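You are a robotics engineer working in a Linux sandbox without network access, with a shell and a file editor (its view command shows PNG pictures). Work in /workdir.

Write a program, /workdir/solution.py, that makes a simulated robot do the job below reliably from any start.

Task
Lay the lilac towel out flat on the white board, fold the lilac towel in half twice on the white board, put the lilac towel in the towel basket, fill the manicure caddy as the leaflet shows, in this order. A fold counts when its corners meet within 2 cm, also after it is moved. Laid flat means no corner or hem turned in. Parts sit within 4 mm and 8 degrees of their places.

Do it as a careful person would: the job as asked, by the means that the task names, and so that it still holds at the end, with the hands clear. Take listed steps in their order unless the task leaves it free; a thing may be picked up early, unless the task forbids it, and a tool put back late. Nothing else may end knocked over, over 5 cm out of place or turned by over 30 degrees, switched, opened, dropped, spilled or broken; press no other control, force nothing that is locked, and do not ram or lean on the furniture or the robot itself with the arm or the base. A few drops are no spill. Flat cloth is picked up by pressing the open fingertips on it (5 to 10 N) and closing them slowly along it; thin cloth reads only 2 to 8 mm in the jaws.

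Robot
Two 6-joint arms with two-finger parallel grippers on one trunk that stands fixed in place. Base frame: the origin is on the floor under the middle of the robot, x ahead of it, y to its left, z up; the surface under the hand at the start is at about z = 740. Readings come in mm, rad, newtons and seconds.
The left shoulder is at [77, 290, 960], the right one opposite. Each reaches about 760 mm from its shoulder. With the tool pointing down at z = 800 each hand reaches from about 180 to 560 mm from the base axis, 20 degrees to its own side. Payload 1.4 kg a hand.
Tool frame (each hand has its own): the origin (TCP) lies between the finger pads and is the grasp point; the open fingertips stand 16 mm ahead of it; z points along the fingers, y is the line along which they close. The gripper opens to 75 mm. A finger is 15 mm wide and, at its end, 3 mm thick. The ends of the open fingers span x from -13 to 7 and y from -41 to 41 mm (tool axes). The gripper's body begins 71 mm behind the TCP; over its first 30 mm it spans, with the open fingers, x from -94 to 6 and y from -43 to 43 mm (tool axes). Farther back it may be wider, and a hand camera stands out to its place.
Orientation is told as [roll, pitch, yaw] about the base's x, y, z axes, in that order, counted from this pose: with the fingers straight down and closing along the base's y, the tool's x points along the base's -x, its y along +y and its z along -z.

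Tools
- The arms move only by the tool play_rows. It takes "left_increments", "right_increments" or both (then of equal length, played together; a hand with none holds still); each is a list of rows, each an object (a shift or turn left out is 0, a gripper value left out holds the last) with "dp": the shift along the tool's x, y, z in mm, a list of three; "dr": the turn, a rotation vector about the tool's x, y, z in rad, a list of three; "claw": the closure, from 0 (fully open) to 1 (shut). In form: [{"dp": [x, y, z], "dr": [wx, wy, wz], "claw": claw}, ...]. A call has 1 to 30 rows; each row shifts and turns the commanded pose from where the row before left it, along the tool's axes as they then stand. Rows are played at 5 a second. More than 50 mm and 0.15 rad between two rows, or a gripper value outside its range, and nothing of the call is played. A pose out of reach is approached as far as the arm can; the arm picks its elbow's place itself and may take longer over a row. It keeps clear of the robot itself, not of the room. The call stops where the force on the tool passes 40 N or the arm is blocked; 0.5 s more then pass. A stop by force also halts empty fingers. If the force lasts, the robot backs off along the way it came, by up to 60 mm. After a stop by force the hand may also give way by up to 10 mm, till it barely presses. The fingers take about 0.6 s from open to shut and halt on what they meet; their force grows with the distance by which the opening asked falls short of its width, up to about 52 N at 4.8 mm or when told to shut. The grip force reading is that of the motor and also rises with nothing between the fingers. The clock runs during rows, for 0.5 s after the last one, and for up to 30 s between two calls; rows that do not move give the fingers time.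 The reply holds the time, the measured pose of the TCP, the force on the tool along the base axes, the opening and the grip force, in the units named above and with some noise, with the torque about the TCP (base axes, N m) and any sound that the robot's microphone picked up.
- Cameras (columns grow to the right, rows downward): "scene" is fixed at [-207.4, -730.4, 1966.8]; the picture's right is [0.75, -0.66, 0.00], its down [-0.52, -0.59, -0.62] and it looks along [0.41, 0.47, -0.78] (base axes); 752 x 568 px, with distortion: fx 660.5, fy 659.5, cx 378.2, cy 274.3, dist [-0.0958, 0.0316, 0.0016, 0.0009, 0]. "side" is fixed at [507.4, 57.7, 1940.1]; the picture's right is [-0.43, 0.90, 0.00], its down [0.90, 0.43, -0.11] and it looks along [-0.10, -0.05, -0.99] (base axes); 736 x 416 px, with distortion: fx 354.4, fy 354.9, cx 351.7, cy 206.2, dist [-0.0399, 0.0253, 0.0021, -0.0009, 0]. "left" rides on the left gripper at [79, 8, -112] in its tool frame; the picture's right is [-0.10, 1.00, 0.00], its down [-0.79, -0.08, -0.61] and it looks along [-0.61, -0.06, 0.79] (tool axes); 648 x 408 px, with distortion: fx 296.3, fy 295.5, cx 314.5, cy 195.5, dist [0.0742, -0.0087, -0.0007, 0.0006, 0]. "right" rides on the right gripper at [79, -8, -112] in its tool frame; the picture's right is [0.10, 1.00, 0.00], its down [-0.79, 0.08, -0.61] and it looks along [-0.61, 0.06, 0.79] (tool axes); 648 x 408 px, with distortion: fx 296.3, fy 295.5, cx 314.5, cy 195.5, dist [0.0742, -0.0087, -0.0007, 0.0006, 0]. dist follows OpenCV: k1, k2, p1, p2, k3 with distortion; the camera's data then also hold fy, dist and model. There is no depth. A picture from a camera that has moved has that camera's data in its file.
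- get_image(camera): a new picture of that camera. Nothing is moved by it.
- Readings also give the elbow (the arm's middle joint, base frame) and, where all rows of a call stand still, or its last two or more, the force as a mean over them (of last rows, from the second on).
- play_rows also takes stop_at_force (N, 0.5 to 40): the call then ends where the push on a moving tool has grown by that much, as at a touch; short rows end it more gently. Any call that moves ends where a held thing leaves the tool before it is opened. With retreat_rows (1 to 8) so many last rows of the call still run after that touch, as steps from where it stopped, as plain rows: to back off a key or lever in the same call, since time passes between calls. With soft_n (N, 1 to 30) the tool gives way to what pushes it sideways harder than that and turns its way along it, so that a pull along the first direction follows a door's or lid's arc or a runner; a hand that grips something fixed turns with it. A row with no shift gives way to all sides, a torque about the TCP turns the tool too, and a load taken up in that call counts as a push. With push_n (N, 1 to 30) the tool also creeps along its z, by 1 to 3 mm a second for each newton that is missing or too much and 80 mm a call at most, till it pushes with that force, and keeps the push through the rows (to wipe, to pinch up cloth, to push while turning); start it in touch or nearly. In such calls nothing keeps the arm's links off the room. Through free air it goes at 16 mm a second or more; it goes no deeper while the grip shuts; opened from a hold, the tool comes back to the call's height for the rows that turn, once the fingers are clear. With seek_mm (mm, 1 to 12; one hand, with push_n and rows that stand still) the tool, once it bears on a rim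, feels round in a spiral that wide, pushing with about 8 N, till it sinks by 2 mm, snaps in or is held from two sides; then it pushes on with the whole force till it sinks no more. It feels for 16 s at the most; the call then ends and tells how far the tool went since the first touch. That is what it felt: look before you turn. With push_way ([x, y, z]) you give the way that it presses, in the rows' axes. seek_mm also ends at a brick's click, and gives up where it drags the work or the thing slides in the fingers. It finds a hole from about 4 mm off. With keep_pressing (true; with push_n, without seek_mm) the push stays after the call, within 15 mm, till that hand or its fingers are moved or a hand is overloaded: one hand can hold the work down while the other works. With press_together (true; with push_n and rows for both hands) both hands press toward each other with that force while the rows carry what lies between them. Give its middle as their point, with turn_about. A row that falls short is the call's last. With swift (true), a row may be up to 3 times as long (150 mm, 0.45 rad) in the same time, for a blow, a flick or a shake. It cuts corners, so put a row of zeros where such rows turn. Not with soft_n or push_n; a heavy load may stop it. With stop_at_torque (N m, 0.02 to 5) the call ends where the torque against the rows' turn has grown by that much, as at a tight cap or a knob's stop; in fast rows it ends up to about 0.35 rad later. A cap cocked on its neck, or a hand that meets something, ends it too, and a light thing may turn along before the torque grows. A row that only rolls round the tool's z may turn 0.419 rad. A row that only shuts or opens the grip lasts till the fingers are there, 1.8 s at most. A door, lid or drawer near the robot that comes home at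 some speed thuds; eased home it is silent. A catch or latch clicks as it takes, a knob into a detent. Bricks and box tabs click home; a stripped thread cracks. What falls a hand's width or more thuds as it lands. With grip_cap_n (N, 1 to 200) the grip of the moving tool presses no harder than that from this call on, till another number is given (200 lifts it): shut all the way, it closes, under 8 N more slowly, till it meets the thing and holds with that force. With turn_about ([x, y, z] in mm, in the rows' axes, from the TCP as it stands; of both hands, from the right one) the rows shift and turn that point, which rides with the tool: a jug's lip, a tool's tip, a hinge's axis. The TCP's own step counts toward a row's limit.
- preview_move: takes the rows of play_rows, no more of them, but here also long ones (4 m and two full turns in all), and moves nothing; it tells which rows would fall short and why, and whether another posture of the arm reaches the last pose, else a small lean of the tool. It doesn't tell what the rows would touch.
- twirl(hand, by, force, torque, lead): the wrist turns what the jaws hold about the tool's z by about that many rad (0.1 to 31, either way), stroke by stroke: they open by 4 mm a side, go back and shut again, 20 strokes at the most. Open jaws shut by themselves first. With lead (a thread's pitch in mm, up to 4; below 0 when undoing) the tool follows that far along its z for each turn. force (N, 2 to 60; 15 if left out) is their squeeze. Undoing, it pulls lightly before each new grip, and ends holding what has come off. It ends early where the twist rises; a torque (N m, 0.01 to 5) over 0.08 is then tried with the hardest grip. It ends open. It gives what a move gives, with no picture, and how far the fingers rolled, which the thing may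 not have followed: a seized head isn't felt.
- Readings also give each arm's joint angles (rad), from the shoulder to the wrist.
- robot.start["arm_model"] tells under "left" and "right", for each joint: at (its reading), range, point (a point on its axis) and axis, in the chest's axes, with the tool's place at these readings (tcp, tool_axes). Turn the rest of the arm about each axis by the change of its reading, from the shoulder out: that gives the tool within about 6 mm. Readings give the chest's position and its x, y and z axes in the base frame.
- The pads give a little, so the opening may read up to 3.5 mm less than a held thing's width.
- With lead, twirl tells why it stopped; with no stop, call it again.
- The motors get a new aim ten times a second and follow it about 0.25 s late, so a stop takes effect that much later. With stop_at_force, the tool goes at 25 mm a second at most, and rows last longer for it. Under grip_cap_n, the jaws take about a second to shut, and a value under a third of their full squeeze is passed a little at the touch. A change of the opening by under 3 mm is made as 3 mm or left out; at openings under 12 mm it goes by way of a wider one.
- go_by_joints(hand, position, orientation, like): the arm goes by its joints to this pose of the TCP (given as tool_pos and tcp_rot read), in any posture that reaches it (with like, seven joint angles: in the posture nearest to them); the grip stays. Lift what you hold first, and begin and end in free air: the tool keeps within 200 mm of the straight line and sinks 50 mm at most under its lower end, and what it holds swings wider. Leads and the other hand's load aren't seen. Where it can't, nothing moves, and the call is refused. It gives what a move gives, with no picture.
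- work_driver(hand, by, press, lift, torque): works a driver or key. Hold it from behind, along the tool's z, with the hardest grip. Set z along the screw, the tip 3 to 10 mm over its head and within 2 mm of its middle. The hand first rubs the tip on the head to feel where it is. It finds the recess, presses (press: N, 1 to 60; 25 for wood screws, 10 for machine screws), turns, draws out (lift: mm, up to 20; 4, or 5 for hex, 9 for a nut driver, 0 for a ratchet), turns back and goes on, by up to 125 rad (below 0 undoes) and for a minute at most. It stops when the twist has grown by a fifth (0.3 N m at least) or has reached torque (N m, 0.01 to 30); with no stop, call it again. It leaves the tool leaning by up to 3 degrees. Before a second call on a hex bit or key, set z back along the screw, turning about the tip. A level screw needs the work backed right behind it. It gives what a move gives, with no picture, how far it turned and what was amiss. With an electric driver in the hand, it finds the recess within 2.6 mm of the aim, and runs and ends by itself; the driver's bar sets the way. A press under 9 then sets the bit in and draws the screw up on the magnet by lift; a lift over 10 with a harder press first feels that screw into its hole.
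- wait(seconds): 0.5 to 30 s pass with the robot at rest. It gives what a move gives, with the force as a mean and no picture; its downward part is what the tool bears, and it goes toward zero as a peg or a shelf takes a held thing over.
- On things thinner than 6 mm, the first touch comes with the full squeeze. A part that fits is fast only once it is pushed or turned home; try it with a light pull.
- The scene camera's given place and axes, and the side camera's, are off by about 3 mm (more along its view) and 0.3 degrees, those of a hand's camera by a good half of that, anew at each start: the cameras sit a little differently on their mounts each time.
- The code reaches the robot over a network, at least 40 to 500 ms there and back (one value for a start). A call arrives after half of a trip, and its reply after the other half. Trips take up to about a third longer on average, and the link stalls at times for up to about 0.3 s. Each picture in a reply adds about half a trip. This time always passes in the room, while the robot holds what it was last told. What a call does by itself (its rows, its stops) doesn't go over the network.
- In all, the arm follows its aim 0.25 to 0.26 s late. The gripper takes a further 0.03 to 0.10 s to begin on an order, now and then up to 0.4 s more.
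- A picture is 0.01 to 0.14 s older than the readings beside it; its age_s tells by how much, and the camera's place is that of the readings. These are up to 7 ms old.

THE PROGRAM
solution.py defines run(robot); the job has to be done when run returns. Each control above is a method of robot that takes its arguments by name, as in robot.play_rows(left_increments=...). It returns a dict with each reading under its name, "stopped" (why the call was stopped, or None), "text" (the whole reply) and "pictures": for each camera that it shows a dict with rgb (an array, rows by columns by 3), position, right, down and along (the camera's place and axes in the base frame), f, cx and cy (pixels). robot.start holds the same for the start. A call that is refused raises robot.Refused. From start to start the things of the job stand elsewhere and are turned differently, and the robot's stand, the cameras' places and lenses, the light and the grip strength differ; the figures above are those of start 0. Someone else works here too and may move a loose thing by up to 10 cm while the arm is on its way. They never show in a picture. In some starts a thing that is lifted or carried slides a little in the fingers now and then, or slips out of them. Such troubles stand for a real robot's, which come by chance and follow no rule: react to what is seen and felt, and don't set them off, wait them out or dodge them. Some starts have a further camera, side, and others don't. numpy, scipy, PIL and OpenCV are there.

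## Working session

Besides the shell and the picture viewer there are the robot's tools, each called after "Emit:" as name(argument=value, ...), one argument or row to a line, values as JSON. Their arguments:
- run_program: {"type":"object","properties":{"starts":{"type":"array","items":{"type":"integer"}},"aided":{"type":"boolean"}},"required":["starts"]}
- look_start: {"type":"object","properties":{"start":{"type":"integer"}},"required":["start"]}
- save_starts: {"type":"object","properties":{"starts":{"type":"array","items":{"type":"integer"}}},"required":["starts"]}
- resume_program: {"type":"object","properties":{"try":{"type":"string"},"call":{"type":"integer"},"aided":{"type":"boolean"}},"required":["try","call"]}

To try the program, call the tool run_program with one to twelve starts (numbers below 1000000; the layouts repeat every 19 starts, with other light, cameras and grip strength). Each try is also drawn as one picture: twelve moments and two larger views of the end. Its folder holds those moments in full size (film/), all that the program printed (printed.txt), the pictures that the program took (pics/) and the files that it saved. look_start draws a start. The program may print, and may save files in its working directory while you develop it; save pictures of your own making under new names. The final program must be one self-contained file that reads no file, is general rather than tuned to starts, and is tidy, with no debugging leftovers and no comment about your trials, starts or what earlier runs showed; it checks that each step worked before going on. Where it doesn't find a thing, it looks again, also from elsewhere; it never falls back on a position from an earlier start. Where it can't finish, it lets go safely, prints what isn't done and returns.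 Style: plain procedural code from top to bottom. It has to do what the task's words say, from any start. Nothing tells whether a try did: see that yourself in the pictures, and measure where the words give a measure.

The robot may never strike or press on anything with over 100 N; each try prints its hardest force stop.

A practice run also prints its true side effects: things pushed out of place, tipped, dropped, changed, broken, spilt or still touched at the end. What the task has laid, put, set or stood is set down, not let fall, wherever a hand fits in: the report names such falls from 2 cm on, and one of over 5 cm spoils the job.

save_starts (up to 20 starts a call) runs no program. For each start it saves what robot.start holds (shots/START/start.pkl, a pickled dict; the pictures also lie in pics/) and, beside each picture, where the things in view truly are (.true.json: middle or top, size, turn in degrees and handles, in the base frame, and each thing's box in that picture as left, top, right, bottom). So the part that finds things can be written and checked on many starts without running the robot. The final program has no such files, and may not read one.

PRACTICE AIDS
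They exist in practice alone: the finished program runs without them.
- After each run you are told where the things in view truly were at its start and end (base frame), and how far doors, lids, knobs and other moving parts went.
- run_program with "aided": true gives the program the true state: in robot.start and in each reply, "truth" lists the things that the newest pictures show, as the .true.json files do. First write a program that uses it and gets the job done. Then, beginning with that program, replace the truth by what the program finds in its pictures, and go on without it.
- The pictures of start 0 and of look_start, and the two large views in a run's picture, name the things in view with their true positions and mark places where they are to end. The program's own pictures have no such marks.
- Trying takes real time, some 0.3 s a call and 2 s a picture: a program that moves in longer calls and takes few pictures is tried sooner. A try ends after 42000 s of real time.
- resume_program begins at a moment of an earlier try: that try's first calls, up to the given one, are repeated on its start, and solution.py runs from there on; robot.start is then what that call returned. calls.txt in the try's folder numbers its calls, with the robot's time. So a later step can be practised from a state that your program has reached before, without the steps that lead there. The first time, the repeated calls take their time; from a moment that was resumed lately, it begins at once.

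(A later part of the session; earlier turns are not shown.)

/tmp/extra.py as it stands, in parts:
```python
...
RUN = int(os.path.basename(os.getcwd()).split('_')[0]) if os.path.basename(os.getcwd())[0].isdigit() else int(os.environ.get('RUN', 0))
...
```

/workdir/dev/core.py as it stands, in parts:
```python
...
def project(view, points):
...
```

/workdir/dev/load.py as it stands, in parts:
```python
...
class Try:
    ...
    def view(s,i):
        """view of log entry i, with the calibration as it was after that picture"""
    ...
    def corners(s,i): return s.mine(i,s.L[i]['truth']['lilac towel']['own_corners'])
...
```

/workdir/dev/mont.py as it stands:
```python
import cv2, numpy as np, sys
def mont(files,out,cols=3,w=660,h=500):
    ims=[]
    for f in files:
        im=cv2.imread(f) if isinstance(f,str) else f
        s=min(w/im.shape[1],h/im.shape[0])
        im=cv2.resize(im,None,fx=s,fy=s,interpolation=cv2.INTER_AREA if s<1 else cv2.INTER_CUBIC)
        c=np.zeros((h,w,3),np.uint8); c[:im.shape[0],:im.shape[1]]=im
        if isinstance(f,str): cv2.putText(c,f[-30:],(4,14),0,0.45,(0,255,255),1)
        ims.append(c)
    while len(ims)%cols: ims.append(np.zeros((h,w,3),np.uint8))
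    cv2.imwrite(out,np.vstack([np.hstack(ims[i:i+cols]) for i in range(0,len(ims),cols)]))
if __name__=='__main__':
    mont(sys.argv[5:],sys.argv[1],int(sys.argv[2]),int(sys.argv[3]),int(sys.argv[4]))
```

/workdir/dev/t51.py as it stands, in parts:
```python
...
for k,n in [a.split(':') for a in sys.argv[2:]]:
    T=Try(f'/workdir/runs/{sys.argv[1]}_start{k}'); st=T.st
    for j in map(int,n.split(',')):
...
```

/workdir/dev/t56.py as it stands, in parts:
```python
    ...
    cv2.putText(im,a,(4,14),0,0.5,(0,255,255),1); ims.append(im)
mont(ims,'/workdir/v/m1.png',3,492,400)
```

```bash
cd /workdir; grep "TRIAL" runs/024_start*/res.txt | sed 's/, /,/g; s/runs.024_start//; s/.res.txt: *TRIAL//; s/ -> />/' | sort -k2,2 -s | cut -c1-130; grep -c Traceback runs/024_start*/res.txt | grep -v ":0"; grep "fold_across\|cloth stopped\|!!" runs/024_start*/res.txt | sed 's/runs.024_start//; s/.res.txt: */ /; s/(3d.*//; s/(True, .pairs//' | cut -c1-100
```

```text
140/res.txt:    if not pinch(st,{'right': grip},P['force'],35.0): say('TRIAL failed pinch',name); lay_back(st); return True
133 V0 #138 15>20 was [[-4,10],[-3,-4],[1,-4],[5,-1]] d [[-6,-2],[2,1],[2,2],[2,0]] z [3,5,16,21]
134 V0 #258 19>14 was [[-1,12],[-4,-2],[2,-7],[4,-2]] d [[-2,-3],[-1,-2],[-1,3],[3,1]] z [3,3,14,28]
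135 V0 #115 32>30 was [[-4,-11],[2,-4],[-3,-4],[4,20]] d [[5,-4],[0,6],[-4,3],[0,-4]] z [3,12,26,26]
136 V0 #97 15>28 was [[-3,-5],[-1,1],[2,-4],[2,9]] d [[-13,5],[1,10],[1,-8],[10,-8]] z [3,13,23,37]
138 V0 #232 30>32 was [[2,0],[-12,12],[-2,-5],[11,-8]] d [[0,1],[0,-1],[-2,0],[3,1]] z [3,9,5,9]
139 V0 #136 16>24 was [[-8,4],[-4,6],[5,-5],[6,-5]] d [[-4,-2],[-2,-4],[1,1],[6,4]] z [3,8,11,17]
139 V0 #188 13>30 was [[-6,-1],[-6,2],[6,-2],[7,1]] d [[-6,0],[-3,-4],[-1,-3],[10,6]] z [3,16,15,20]
140 V0 #122 12>14 was [[-1,-2],[1,-1],[0,-4],[-1,8]] d [[-4,2],[-3,-4],[4,0],[3,1]] z [3,7,12,26]
142 V0 #169 21>28 was [[3,13],[-3,-3],[-2,-8],[2,-2]] d [[-2,6],[0,-2],[2,-1],[0,-3]] z [14,11,24,34]
142 V0 #221 11>12 was [[-1,-6],[-5,2],[1,-1],[4,4]] d [[3,-1],[1,-4],[-2,3],[-2,2]] z [3,9,18,25]
143 V0 #111 17>24 was [[0,1],[-1,3],[-2,-10],[3,6]] d [[-9,7],[1,3],[0,-5],[8,-5]] z [3,6,6,13]
144 V0 #120 22>18 was [[-6,-7],[-1,-3],[2,-1],[6,12]] d [[-2,-1],[1,4],[2,3],[-2,-6]] z [3,8,15,25]
144 V0 #173 14>18 was [[-5,-6],[0,3],[-1,0],[6,3]] d [[1,-2],[-1,-2],[-1,0],[1,3]] z [12,13,21,24]
133 V1 #99 18>9 was [[1,-2],[3,-1],[-4,-7],[-1,11]] d [[-2,2],[-2,-1],[1,5],[2,-5]] z [3,9,18,23]
133 V1 #151 20>66 was [[-10,8],[-1,-4],[3,-3],[7,-2]] d [[30,33],[-12,-12],[-10,-11],[-9,-9]] z [3,5,12,17]
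134 V1 #271 14>16 was [[-3,9],[-5,-4],[1,-4],[7,-1]] d [[0,1],[-1,3],[3,0],[-2,-3]] z [3,3,20,33]
135 V1 #128 30>35 was [[1,-15],[2,1],[-7,-2],[4,15]] d [[5,1],[4,-1],[0,-4],[-9,4]] z [3,10,26,42]
136 V1 #110 28>40 was [[-15,0],[0,11],[3,-12],[13,1]] d [[-8,6],[4,0],[3,-2],[2,-4]] z [3,6,15,15]
137 V1 #138 17>40 was [[0,2],[0,-4],[-5,-6],[5,8]] d [[-20,16],[5,0],[5,-7],[11,-10]] z [3,3,5,18]
138 V1 #245 32>34 was [[2,1],[-12,11],[-4,-5],[14,-7]] d [[-2,1],[0,-1],[-2,1],[3,-1]] z [3,9,7,7]
139 V1 #149 24>21 was [[-12,2],[-6,2],[6,-3],[12,0]] d [[5,1],[1,7],[-4,-4],[-2,-4]] z [3,8,10,18]
139 V1 #202 30>137 was [[-12,-1],[-9,-2],[5,-5],[17,7]] d [[47,90],[-15,-23],[-18,-34],[-15,-33]] z [24,3,3,12]
141 V1 #96 19>72 was [[3,1],[7,8],[-4,-8],[-5,-1]] d [[35,32],[-16,-12],[-11,-7],[-9,-14]] z [3,3,9,15]
142 V1 #182 28>10 was [[1,19],[-3,-5],[0,-9],[2,-5]] d [[2,-18],[-2,8],[-1,6],[2,3]] z [7,11,17,23]
143 V1 #124 24>56 was [[-9,8],[0,6],[-2,-15],[11,1]] d [[10,25],[-2,-4],[-6,-8],[-2,-13]] z [3,3,3,13]
144 V1 #133 18>20 was [[-8,-8],[0,1],[4,2],[4,6]] d [[0,-2],[1,2],[-2,1],[0,0]] z [3,8,14,25]
144 V1 #186 18>33 was [[-4,-8],[-1,1],[-2,0],[7,6]] d [[-5,-2],[-3,-6],[1,-1],[8,7]] z [8,11,22,20]
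133 V2 #112 9>14 was [[0,-1],[2,-2],[-2,-3],[1,6]] d [[0,9],[-4,-3],[2,-2],[3,-4]] z [3,4,19,25]
134 V2 #231 14>17 was [[0,-2],[2,-2],[2,-4],[-3,9]] d [[-9,6],[-1,2],[2,-3],[9,-7]] z [3,13,17,35]
138 V2 #99 23>87 was [[5,2],[9,5],[-9,-10],[-4,4]] d [[39,33],[-14,-7],[-14,-9],[-11,-18]] z [3,3,13,16]
139 V2 #162 21>16 was [[-7,3],[-5,9],[2,-8],[10,-5]] d [[3,-1],[3,-2],[-2,3],[-4,-1]] z [6,10,14,24]
142 V2 #143 15>12 was [[-4,-5],[-3,-3],[3,-1],[4,8]] d [[2,7],[-2,0],[-2,-3],[2,-5]] z [3,9,20,31]
142 V2 #195 10>9 was [[3,1],[-5,3],[-1,-3],[4,-2]] d [[-2,-4],[0,-2],[3,1],[0,4]] z [7,14,26,33]
144 V2 #147 20>20 was [[-8,-10],[1,2],[2,2],[4,5]] d [[0,3],[-2,-2],[0,-1],[3,0]] z [6,8,20,28]
133 V3 #125 14>15 was [[-1,9],[-3,-5],[-1,-5],[4,1]] d [[-3,1],[0,1],[2,1],[1,-2]] z [3,5,18,23]
134 V3 #245 17>19 was [[-10,4],[0,0],[4,-7],[6,2]] d [[8,8],[-5,-2],[-2,0],[-2,-4]] z [4,3,8,23]
135 V3 #102 30>32 was [[-4,-10],[2,-6],[-3,-2],[5,19]] d [[0,-1],[0,2],[0,-2],[-1,1]] z [3,9,25,36]
138 V3 #218 25>30 was [[4,0],[-14,0],[-1,-5],[11,5]] d [[-2,0],[3,12],[-1,0],[1,-13]] z [3,8,8,11]
139 V3 #123 24>16 was [[-10,-4],[-5,0],[5,-7],[9,10]] d [[2,7],[1,5],[0,2],[-3,-15]] z [3,7,12,19]
139 V3 #175 16>13 was [[-4,3],[-2,8],[0,-5],[6,-6]] d [[-2,-3],[-4,-5],[5,2],[0,6]] z [4,9,12,20]
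142 V3 #156 12>21 was [[-2,3],[-5,-2],[1,-4],[5,3]] d [[4,10],[2,-1],[-3,-4],[-3,-5]] z [11,14,24,34]
142 V3 #208 9>11 was [[0,-3],[-5,2],[1,-2],[4,2]] d [[-1,-3],[1,1],[0,1],[1,2]] z [4,14,29,36]
143 V3 #98 17>17 was [[2,-1],[1,-2],[-2,-7],[0,10]] d [[-2,2],[-1,5],[-1,-3],[4,-4]] z [3,9,9,24]
144 V3 #160 20>14 was [[-8,-8],[-1,0],[2,2],[7,6]] d [[3,2],[1,2],[-3,-2],[-1,-2]] z [12,8,19,28]
runs/024_start140/res.txt:1
133 fold_across #75-96 t=173+47  [2, 2, 7, 13] spread 18 
133 cloth stopped GiveUp('spoilt')
134 fold_across #206-228 t=449+43  [2, 2, 2, 11] spread 13 
134 cloth stopped Late()
135 fold_across #78-97 t=197+48  [6, 6, 7, 22] spread 30 
135 cloth stopped GiveUp('spoilt')
136 fold_across #73-94 t=194+56  [4, 4, 6, 9] spread 14 
136 cloth stopped Late()
137 fold_across #114-135 t=274+43  [5, 5, 6, 9] spread 17 
137 cloth stopped Late()
138 fold_across #74-96 t=179+48  [5, 5, 9, 15] spread 23 
138 fold_across #193-215 t=460+46  [7, 7, 8, 15] spread 25 
138 cloth stopped GiveUp('spoilt')
139 fold_across #96-118 t=224+50  [6, 6, 12, 17] spread 23 
139 cloth stopped GiveUp('spoilt')
140 fold_across #98-119 t=208+48  [2, 2, 2, 9] spread 12 
141 fold_across #74-93 t=168+42  [7, 7, 8, 8] spread 19 
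141 cloth stopped Late()
142 fold_across #119-140 t=308+52  [2, 2, 6, 9] spread 14 
142 cloth stopped Late()
143 fold_across #74-95 t=168+45  [1, 1, 6, 11] spread 17 
143 cloth stopped Late()
144 fold_across #95-117 t=208+41  [4, 4, 6, 14] spread 22 
144 cloth stopped GiveUp('spoilt')
```

```bash
cd /workdir; for k in 133 134 135 136 137 138 139 140 141 142 143 144; do grep -h "^ *fold_forward\|^ *fold_across\|fold_over" runs/024_start$k/res.txt | sed "s/^ */$k /; s/, /,/g; s/'//g; s/ t=[0-9+]*//; s/(3d [0-9]*)//; s/(True,//; s/fold_//; s/pairs //; s/spread//" | grep -v "over.*r w" | cut -c1-140; done; tail -12 runs/024_start140/res.txt | cut -c1-200
```

```text
133 forward #51-72 [1,1,18,18]  366 ,[[24,189,4],[31,-176,3],[31,-175,18],[32,174,8]])
133 over #83-94 [l w6.2 c0[-27,19,21]],[1,1,1,1]  76 )
133 across #75-96 [2,2,7,13]  18 ,[[39,-109,23],[41,-122,3],[43,-121,9],[36,-127,17]])
134 forward #52-73 [2,2,20,20]  367 ,[[97,182,3],[108,-183,3],[109,-185,13],[110,167,7]])
134 forward #180-201 [3,3,14,14]  365 ,[[114,175,23],[115,-175,16],[113,-177,3],[109,188,3]])
134 over #215-226 [l w7.7 c3[-29,6,8]],[3,3,16,16]  70 )
134 across #206-228 [2,2,2,11]  13 ,[[124,-126,16],[124,-124,9],[122,-124,3],[119,-113,28]])
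135 forward #53-72 [5,5,25,25]  361 ,[[96,175,5],[103,-186,3],[107,-183,21],[107,152,6]])
135 over #85-95 [l w10.6 c0[-40,5,1]],[6,6,7,7]  61 )
135 across #78-97 [6,6,7,22]  30 ,[[111,-150,21],[103,-179,3],[109,-175,11],[104,-171,17]])
136 forward #51-70 [6,6,18,18]  365 ,[[8,178,3],[-29,-186,3],[-30,-180,19],[9,160,13]])
136 over #81-92 [l w7.6 c3[-43,6,-8]],[6,6,7,7]  80 )
136 across #73-94 [4,4,6,9]  14 ,[[-12,-120,24],[-17,-134,3],[-16,-128,9],[-13,-133,20]])
137 forward #90-111 [5,5,16,16]  369 ,[[135,179,3],[135,-185,3],[134,-190,17],[132,163,19]])
137 over #122-133 [l w6.2 c3[-39,-1,-15]],[6,6,12,12]  74 )
137 across #114-135 [5,5,6,9]  17 ,[[142,-160,24],[137,-166,3],[138,-171,8],[133,-174,14]])
138 forward #52-71 [6,6,18,18]  364 ,[[7,189,5],[20,-175,3],[23,-170,21],[10,171,9]])
138 over #83-94 [l w5.9 c0[-39,17,20]],[6,6,11,11]  73 )
138 across #74-96 [5,5,9,15]  23 ,[[9,-116,23],[18,-118,3],[22,-115,10],[4,-130,18]])
138 forward #169-190 [15,15,20,20]  357 ,[[-3,-186,19],[34,150,9],[40,169,3],[12,-184,17]])
138 over #202-213 [l w7.0 c1[-49,-1,-9]],[14,14,16,16]  75 )
138 across #193-215 [7,7,8,15]  25 ,[[3,-130,9],[17,-135,10],[28,-126,18],[22,-130,9]])
139 forward #72-93 [8,8,13,13]  366 ,[[146,168,16],[151,-179,14],[146,-185,3],[145,181,5]])
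139 over #105-116 [l w6.7 c3[-36,23,18]],[7,7,23,23]  79 )
139 across #96-118 [6,6,12,17]  23 ,[[159,-134,11],[149,-127,7],[144,-131,3],[163,-117,24]])
140 forward #72-93 [2,2,18,18]  368 ,[[66,159,13],[44,-191,15],[43,-193,3],[57,175,3]])
140 over #106-117 [l w6.7 c3[-35,9,21]],[1,1,8,8]  69 )
140 across #98-119 [2,2,2,9]  12 ,[[52,-172,14],[53,-169,9],[51,-170,3],[51,-160,26]])
141 forward #51-71 [6,6,17,17]  359 ,[[12,178,7],[44,-180,3],[45,-174,23],[17,162,14]])
141 over #82-91 [l w6.8 c0[-38,18,19]],[7,7,16,16]  71 )
141 across #74-93 [7,7,8,8]  19 ,[[35,-169,20],[43,-167,3],[47,-160,8],[36,-176,14]])
142 forward #93-114 [3,3,17,17]  364 ,[[158,163,12],[144,-181,14],[145,-184,3],[156,180,3]])
142 over #127-138 [l w6.5 c3[-32,24,15]],[3,3,24,24]  80 )
142 across #119-140 [2,2,6,9]  14 ,[[153,-157,14],[147,-159,9],[145,-161,3],[153,-148,24]])
143 forward #51-71 [2,2,16,16]  365 ,[[132,182,8],[138,-182,6],[136,-183,15],[139,168,12]])
143 over #82-93 [l w6.3 c0[-30,20,16]],[2,2,11,11]  86 )
143 across #74-95 [1,1,6,11]  17 ,[[137,-118,21],[139,-128,3],[138,-129,9],[135,-135,19]])
144 forward #71-92 [5,5,16,16]  363 ,[[12,158,17],[28,-185,17],[25,-189,4],[15,174,3]])
144 over #104-115 [l w6.2 c3[-41,21,18]],[6,6,21,21]  84 )
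144 across #95-117 [4,4,6,14]  22 ,[[34,-147,13],[31,-149,8],[26,-153,3],[38,-134,23]])
  File "solution.py", line 542, in play
    st.reply = st.robot.play_rows(**rows, **options)
               ~~~~~~~~~~~~~~~~~~^^^^^^^^^^^^^^^^^^^
  File "solution.py", line 2110, in call
    r = getattr(self.robot, name)(**kw)
           ~~~~~~~~~~~~^^
Refused: row 5 steps farther than a row can; nothing moved
```

```bash
cd /workdir/dev; cat > t61.py <<'E'
from load import *
# raw crops about the open corner in the put-away's aim pictures: t61.py RUN k:n ...
ims=[]
for a in sys.argv[2:]:
    k,n=a.split(':'); T=Try(f'/workdir/runs/{sys.argv[1]}_start{k}'); j=[m for m in T.shots if m>=int(n)][0]
    v=T.view(j); c=T.corners(j); px=project(v,c); m=np.int32(px.mean(0)); S=3; H=55
    im=np.pad(v.rgb[:,:,::-1],((H,H),(H,H),(0,0)),mode='edge')[m[1]:m[1]+2*H,m[0]:m[0]+2*H]
    im=cv2.resize(np.ascontiguousarray(im),None,fx=S,fy=S,interpolation=cv2.INTER_CUBIC)
    for p,col in zip(px[np.argsort(c[:,2])],((0,0,255),(0,160,0),(255,0,0),(0,0,0))): cv2.circle(im,tuple(np.int32((p-m+H+0.5)*S)),2,col,-1)
    cv2.putText(im,a,(3,16),0,0.6,(0,0,200),1); ims.append(im); print(a,np.int32(v.place-c.mean(0)),end='; ')
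mont(ims,'/workdir/v/m1.png',4,330,330)
E
python3 t61.py 024 133:99 135:102 138:99 139:123 144:120 140:122 143:124 136:110
```

```text
133:99 [-128  -35  194]; 135:102 [-130  -35  190]; 138:99 [-120  -27  190]; 139:123 [-126  -35  193]; 144:120 [-134  -28  196]; 140:122 [-141  -15  192]; 143:124 [-131   -6  195]; 136:110 [-129   -4  182]; 
```

View /workdir/v/m1.png

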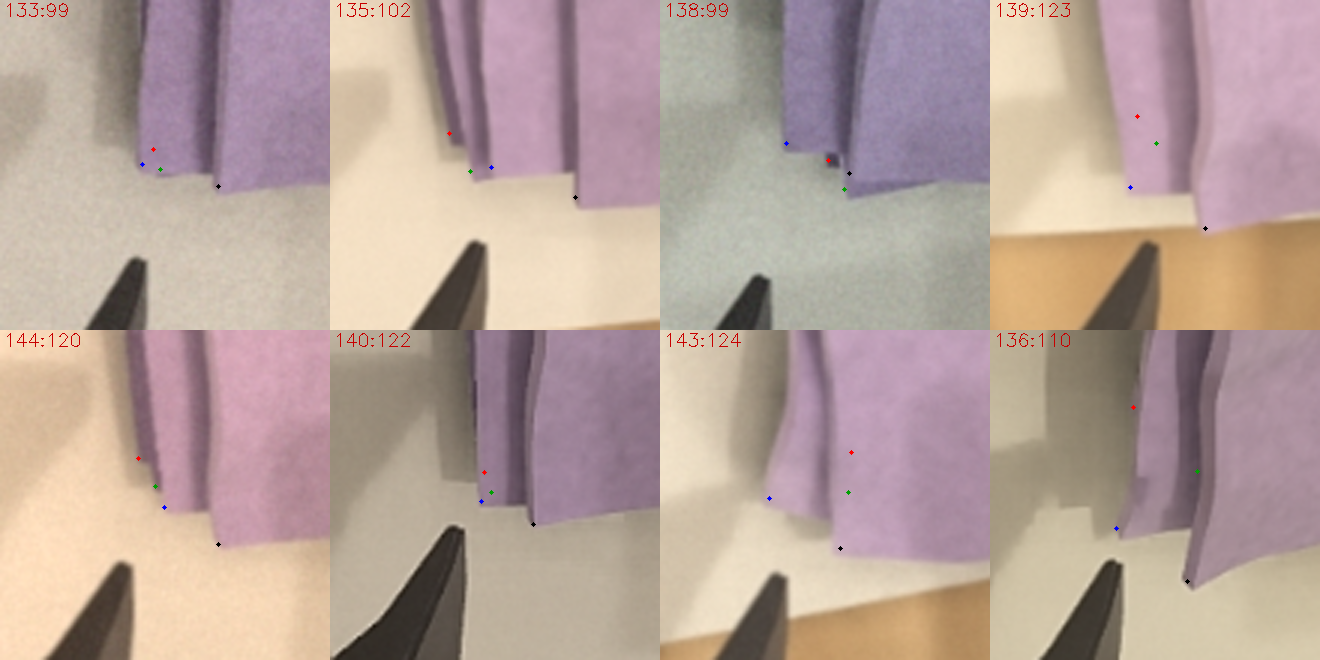

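```bash
cd /workdir; ls; wc -l src/*; ls dev; ls runs | tail -5
```

```text
__pycache__
dev
pics
runs
shots
solution.py
src
start0
v
    30 src/10_head.py
   110 src/20_kin.py
   303 src/30_cam.py
   313 src/40_move.py
   153 src/50_outline.py
   128 src/60_pinch.py
   276 src/62_flatten.py
   202 src/64_fold.py
   224 src/70_caddy.py
   302 src/80_fill.py
    46 src/90_run.py
  2087 total
__pycache__
build.py
cam.py
core.py
drag.py
e1.py
e10.py
e11.py
e12.py
e2.py
e3.py
e4.py
e5.py
e6.py
e7.py
e8.py
e9.py
exp.py
fake.py
kin.py
load.py
mk.sh
mont.py
queue.txt
res.sh
rig.py
show.sh
states.py
summ.py
t1.py
t10.py
t11.py
t12.py
t13.py
t14.py
t15.py
t16.py
t17.py
t18.py
t19.py
t2.py
t20.py
t21.py
t22.py
t23.py
t24.py
t25.py
t26.py
t27.py
t28.py
t29.py
t3.py
t30.py
t31.py
t32.py
t33.py
t34.py
t35.py
t36.py
t37.py
t38.py
t39.py
t4.py
t40.py
t41.py
t42.py
t43.py
t44.py
t45.py
t46.py
t47.py
t48.py
t49.py
t5.py
t50.py
t51.py
t52.py
t53.py
t54.py
t55.py
t56.py
t57.py
t58.py
t59.py
t6.py
t60.py
t61.py
t7.py
t8.py
t9.py
trial.py
024_start140
024_start141
024_start142
024_start143
024_start144
```

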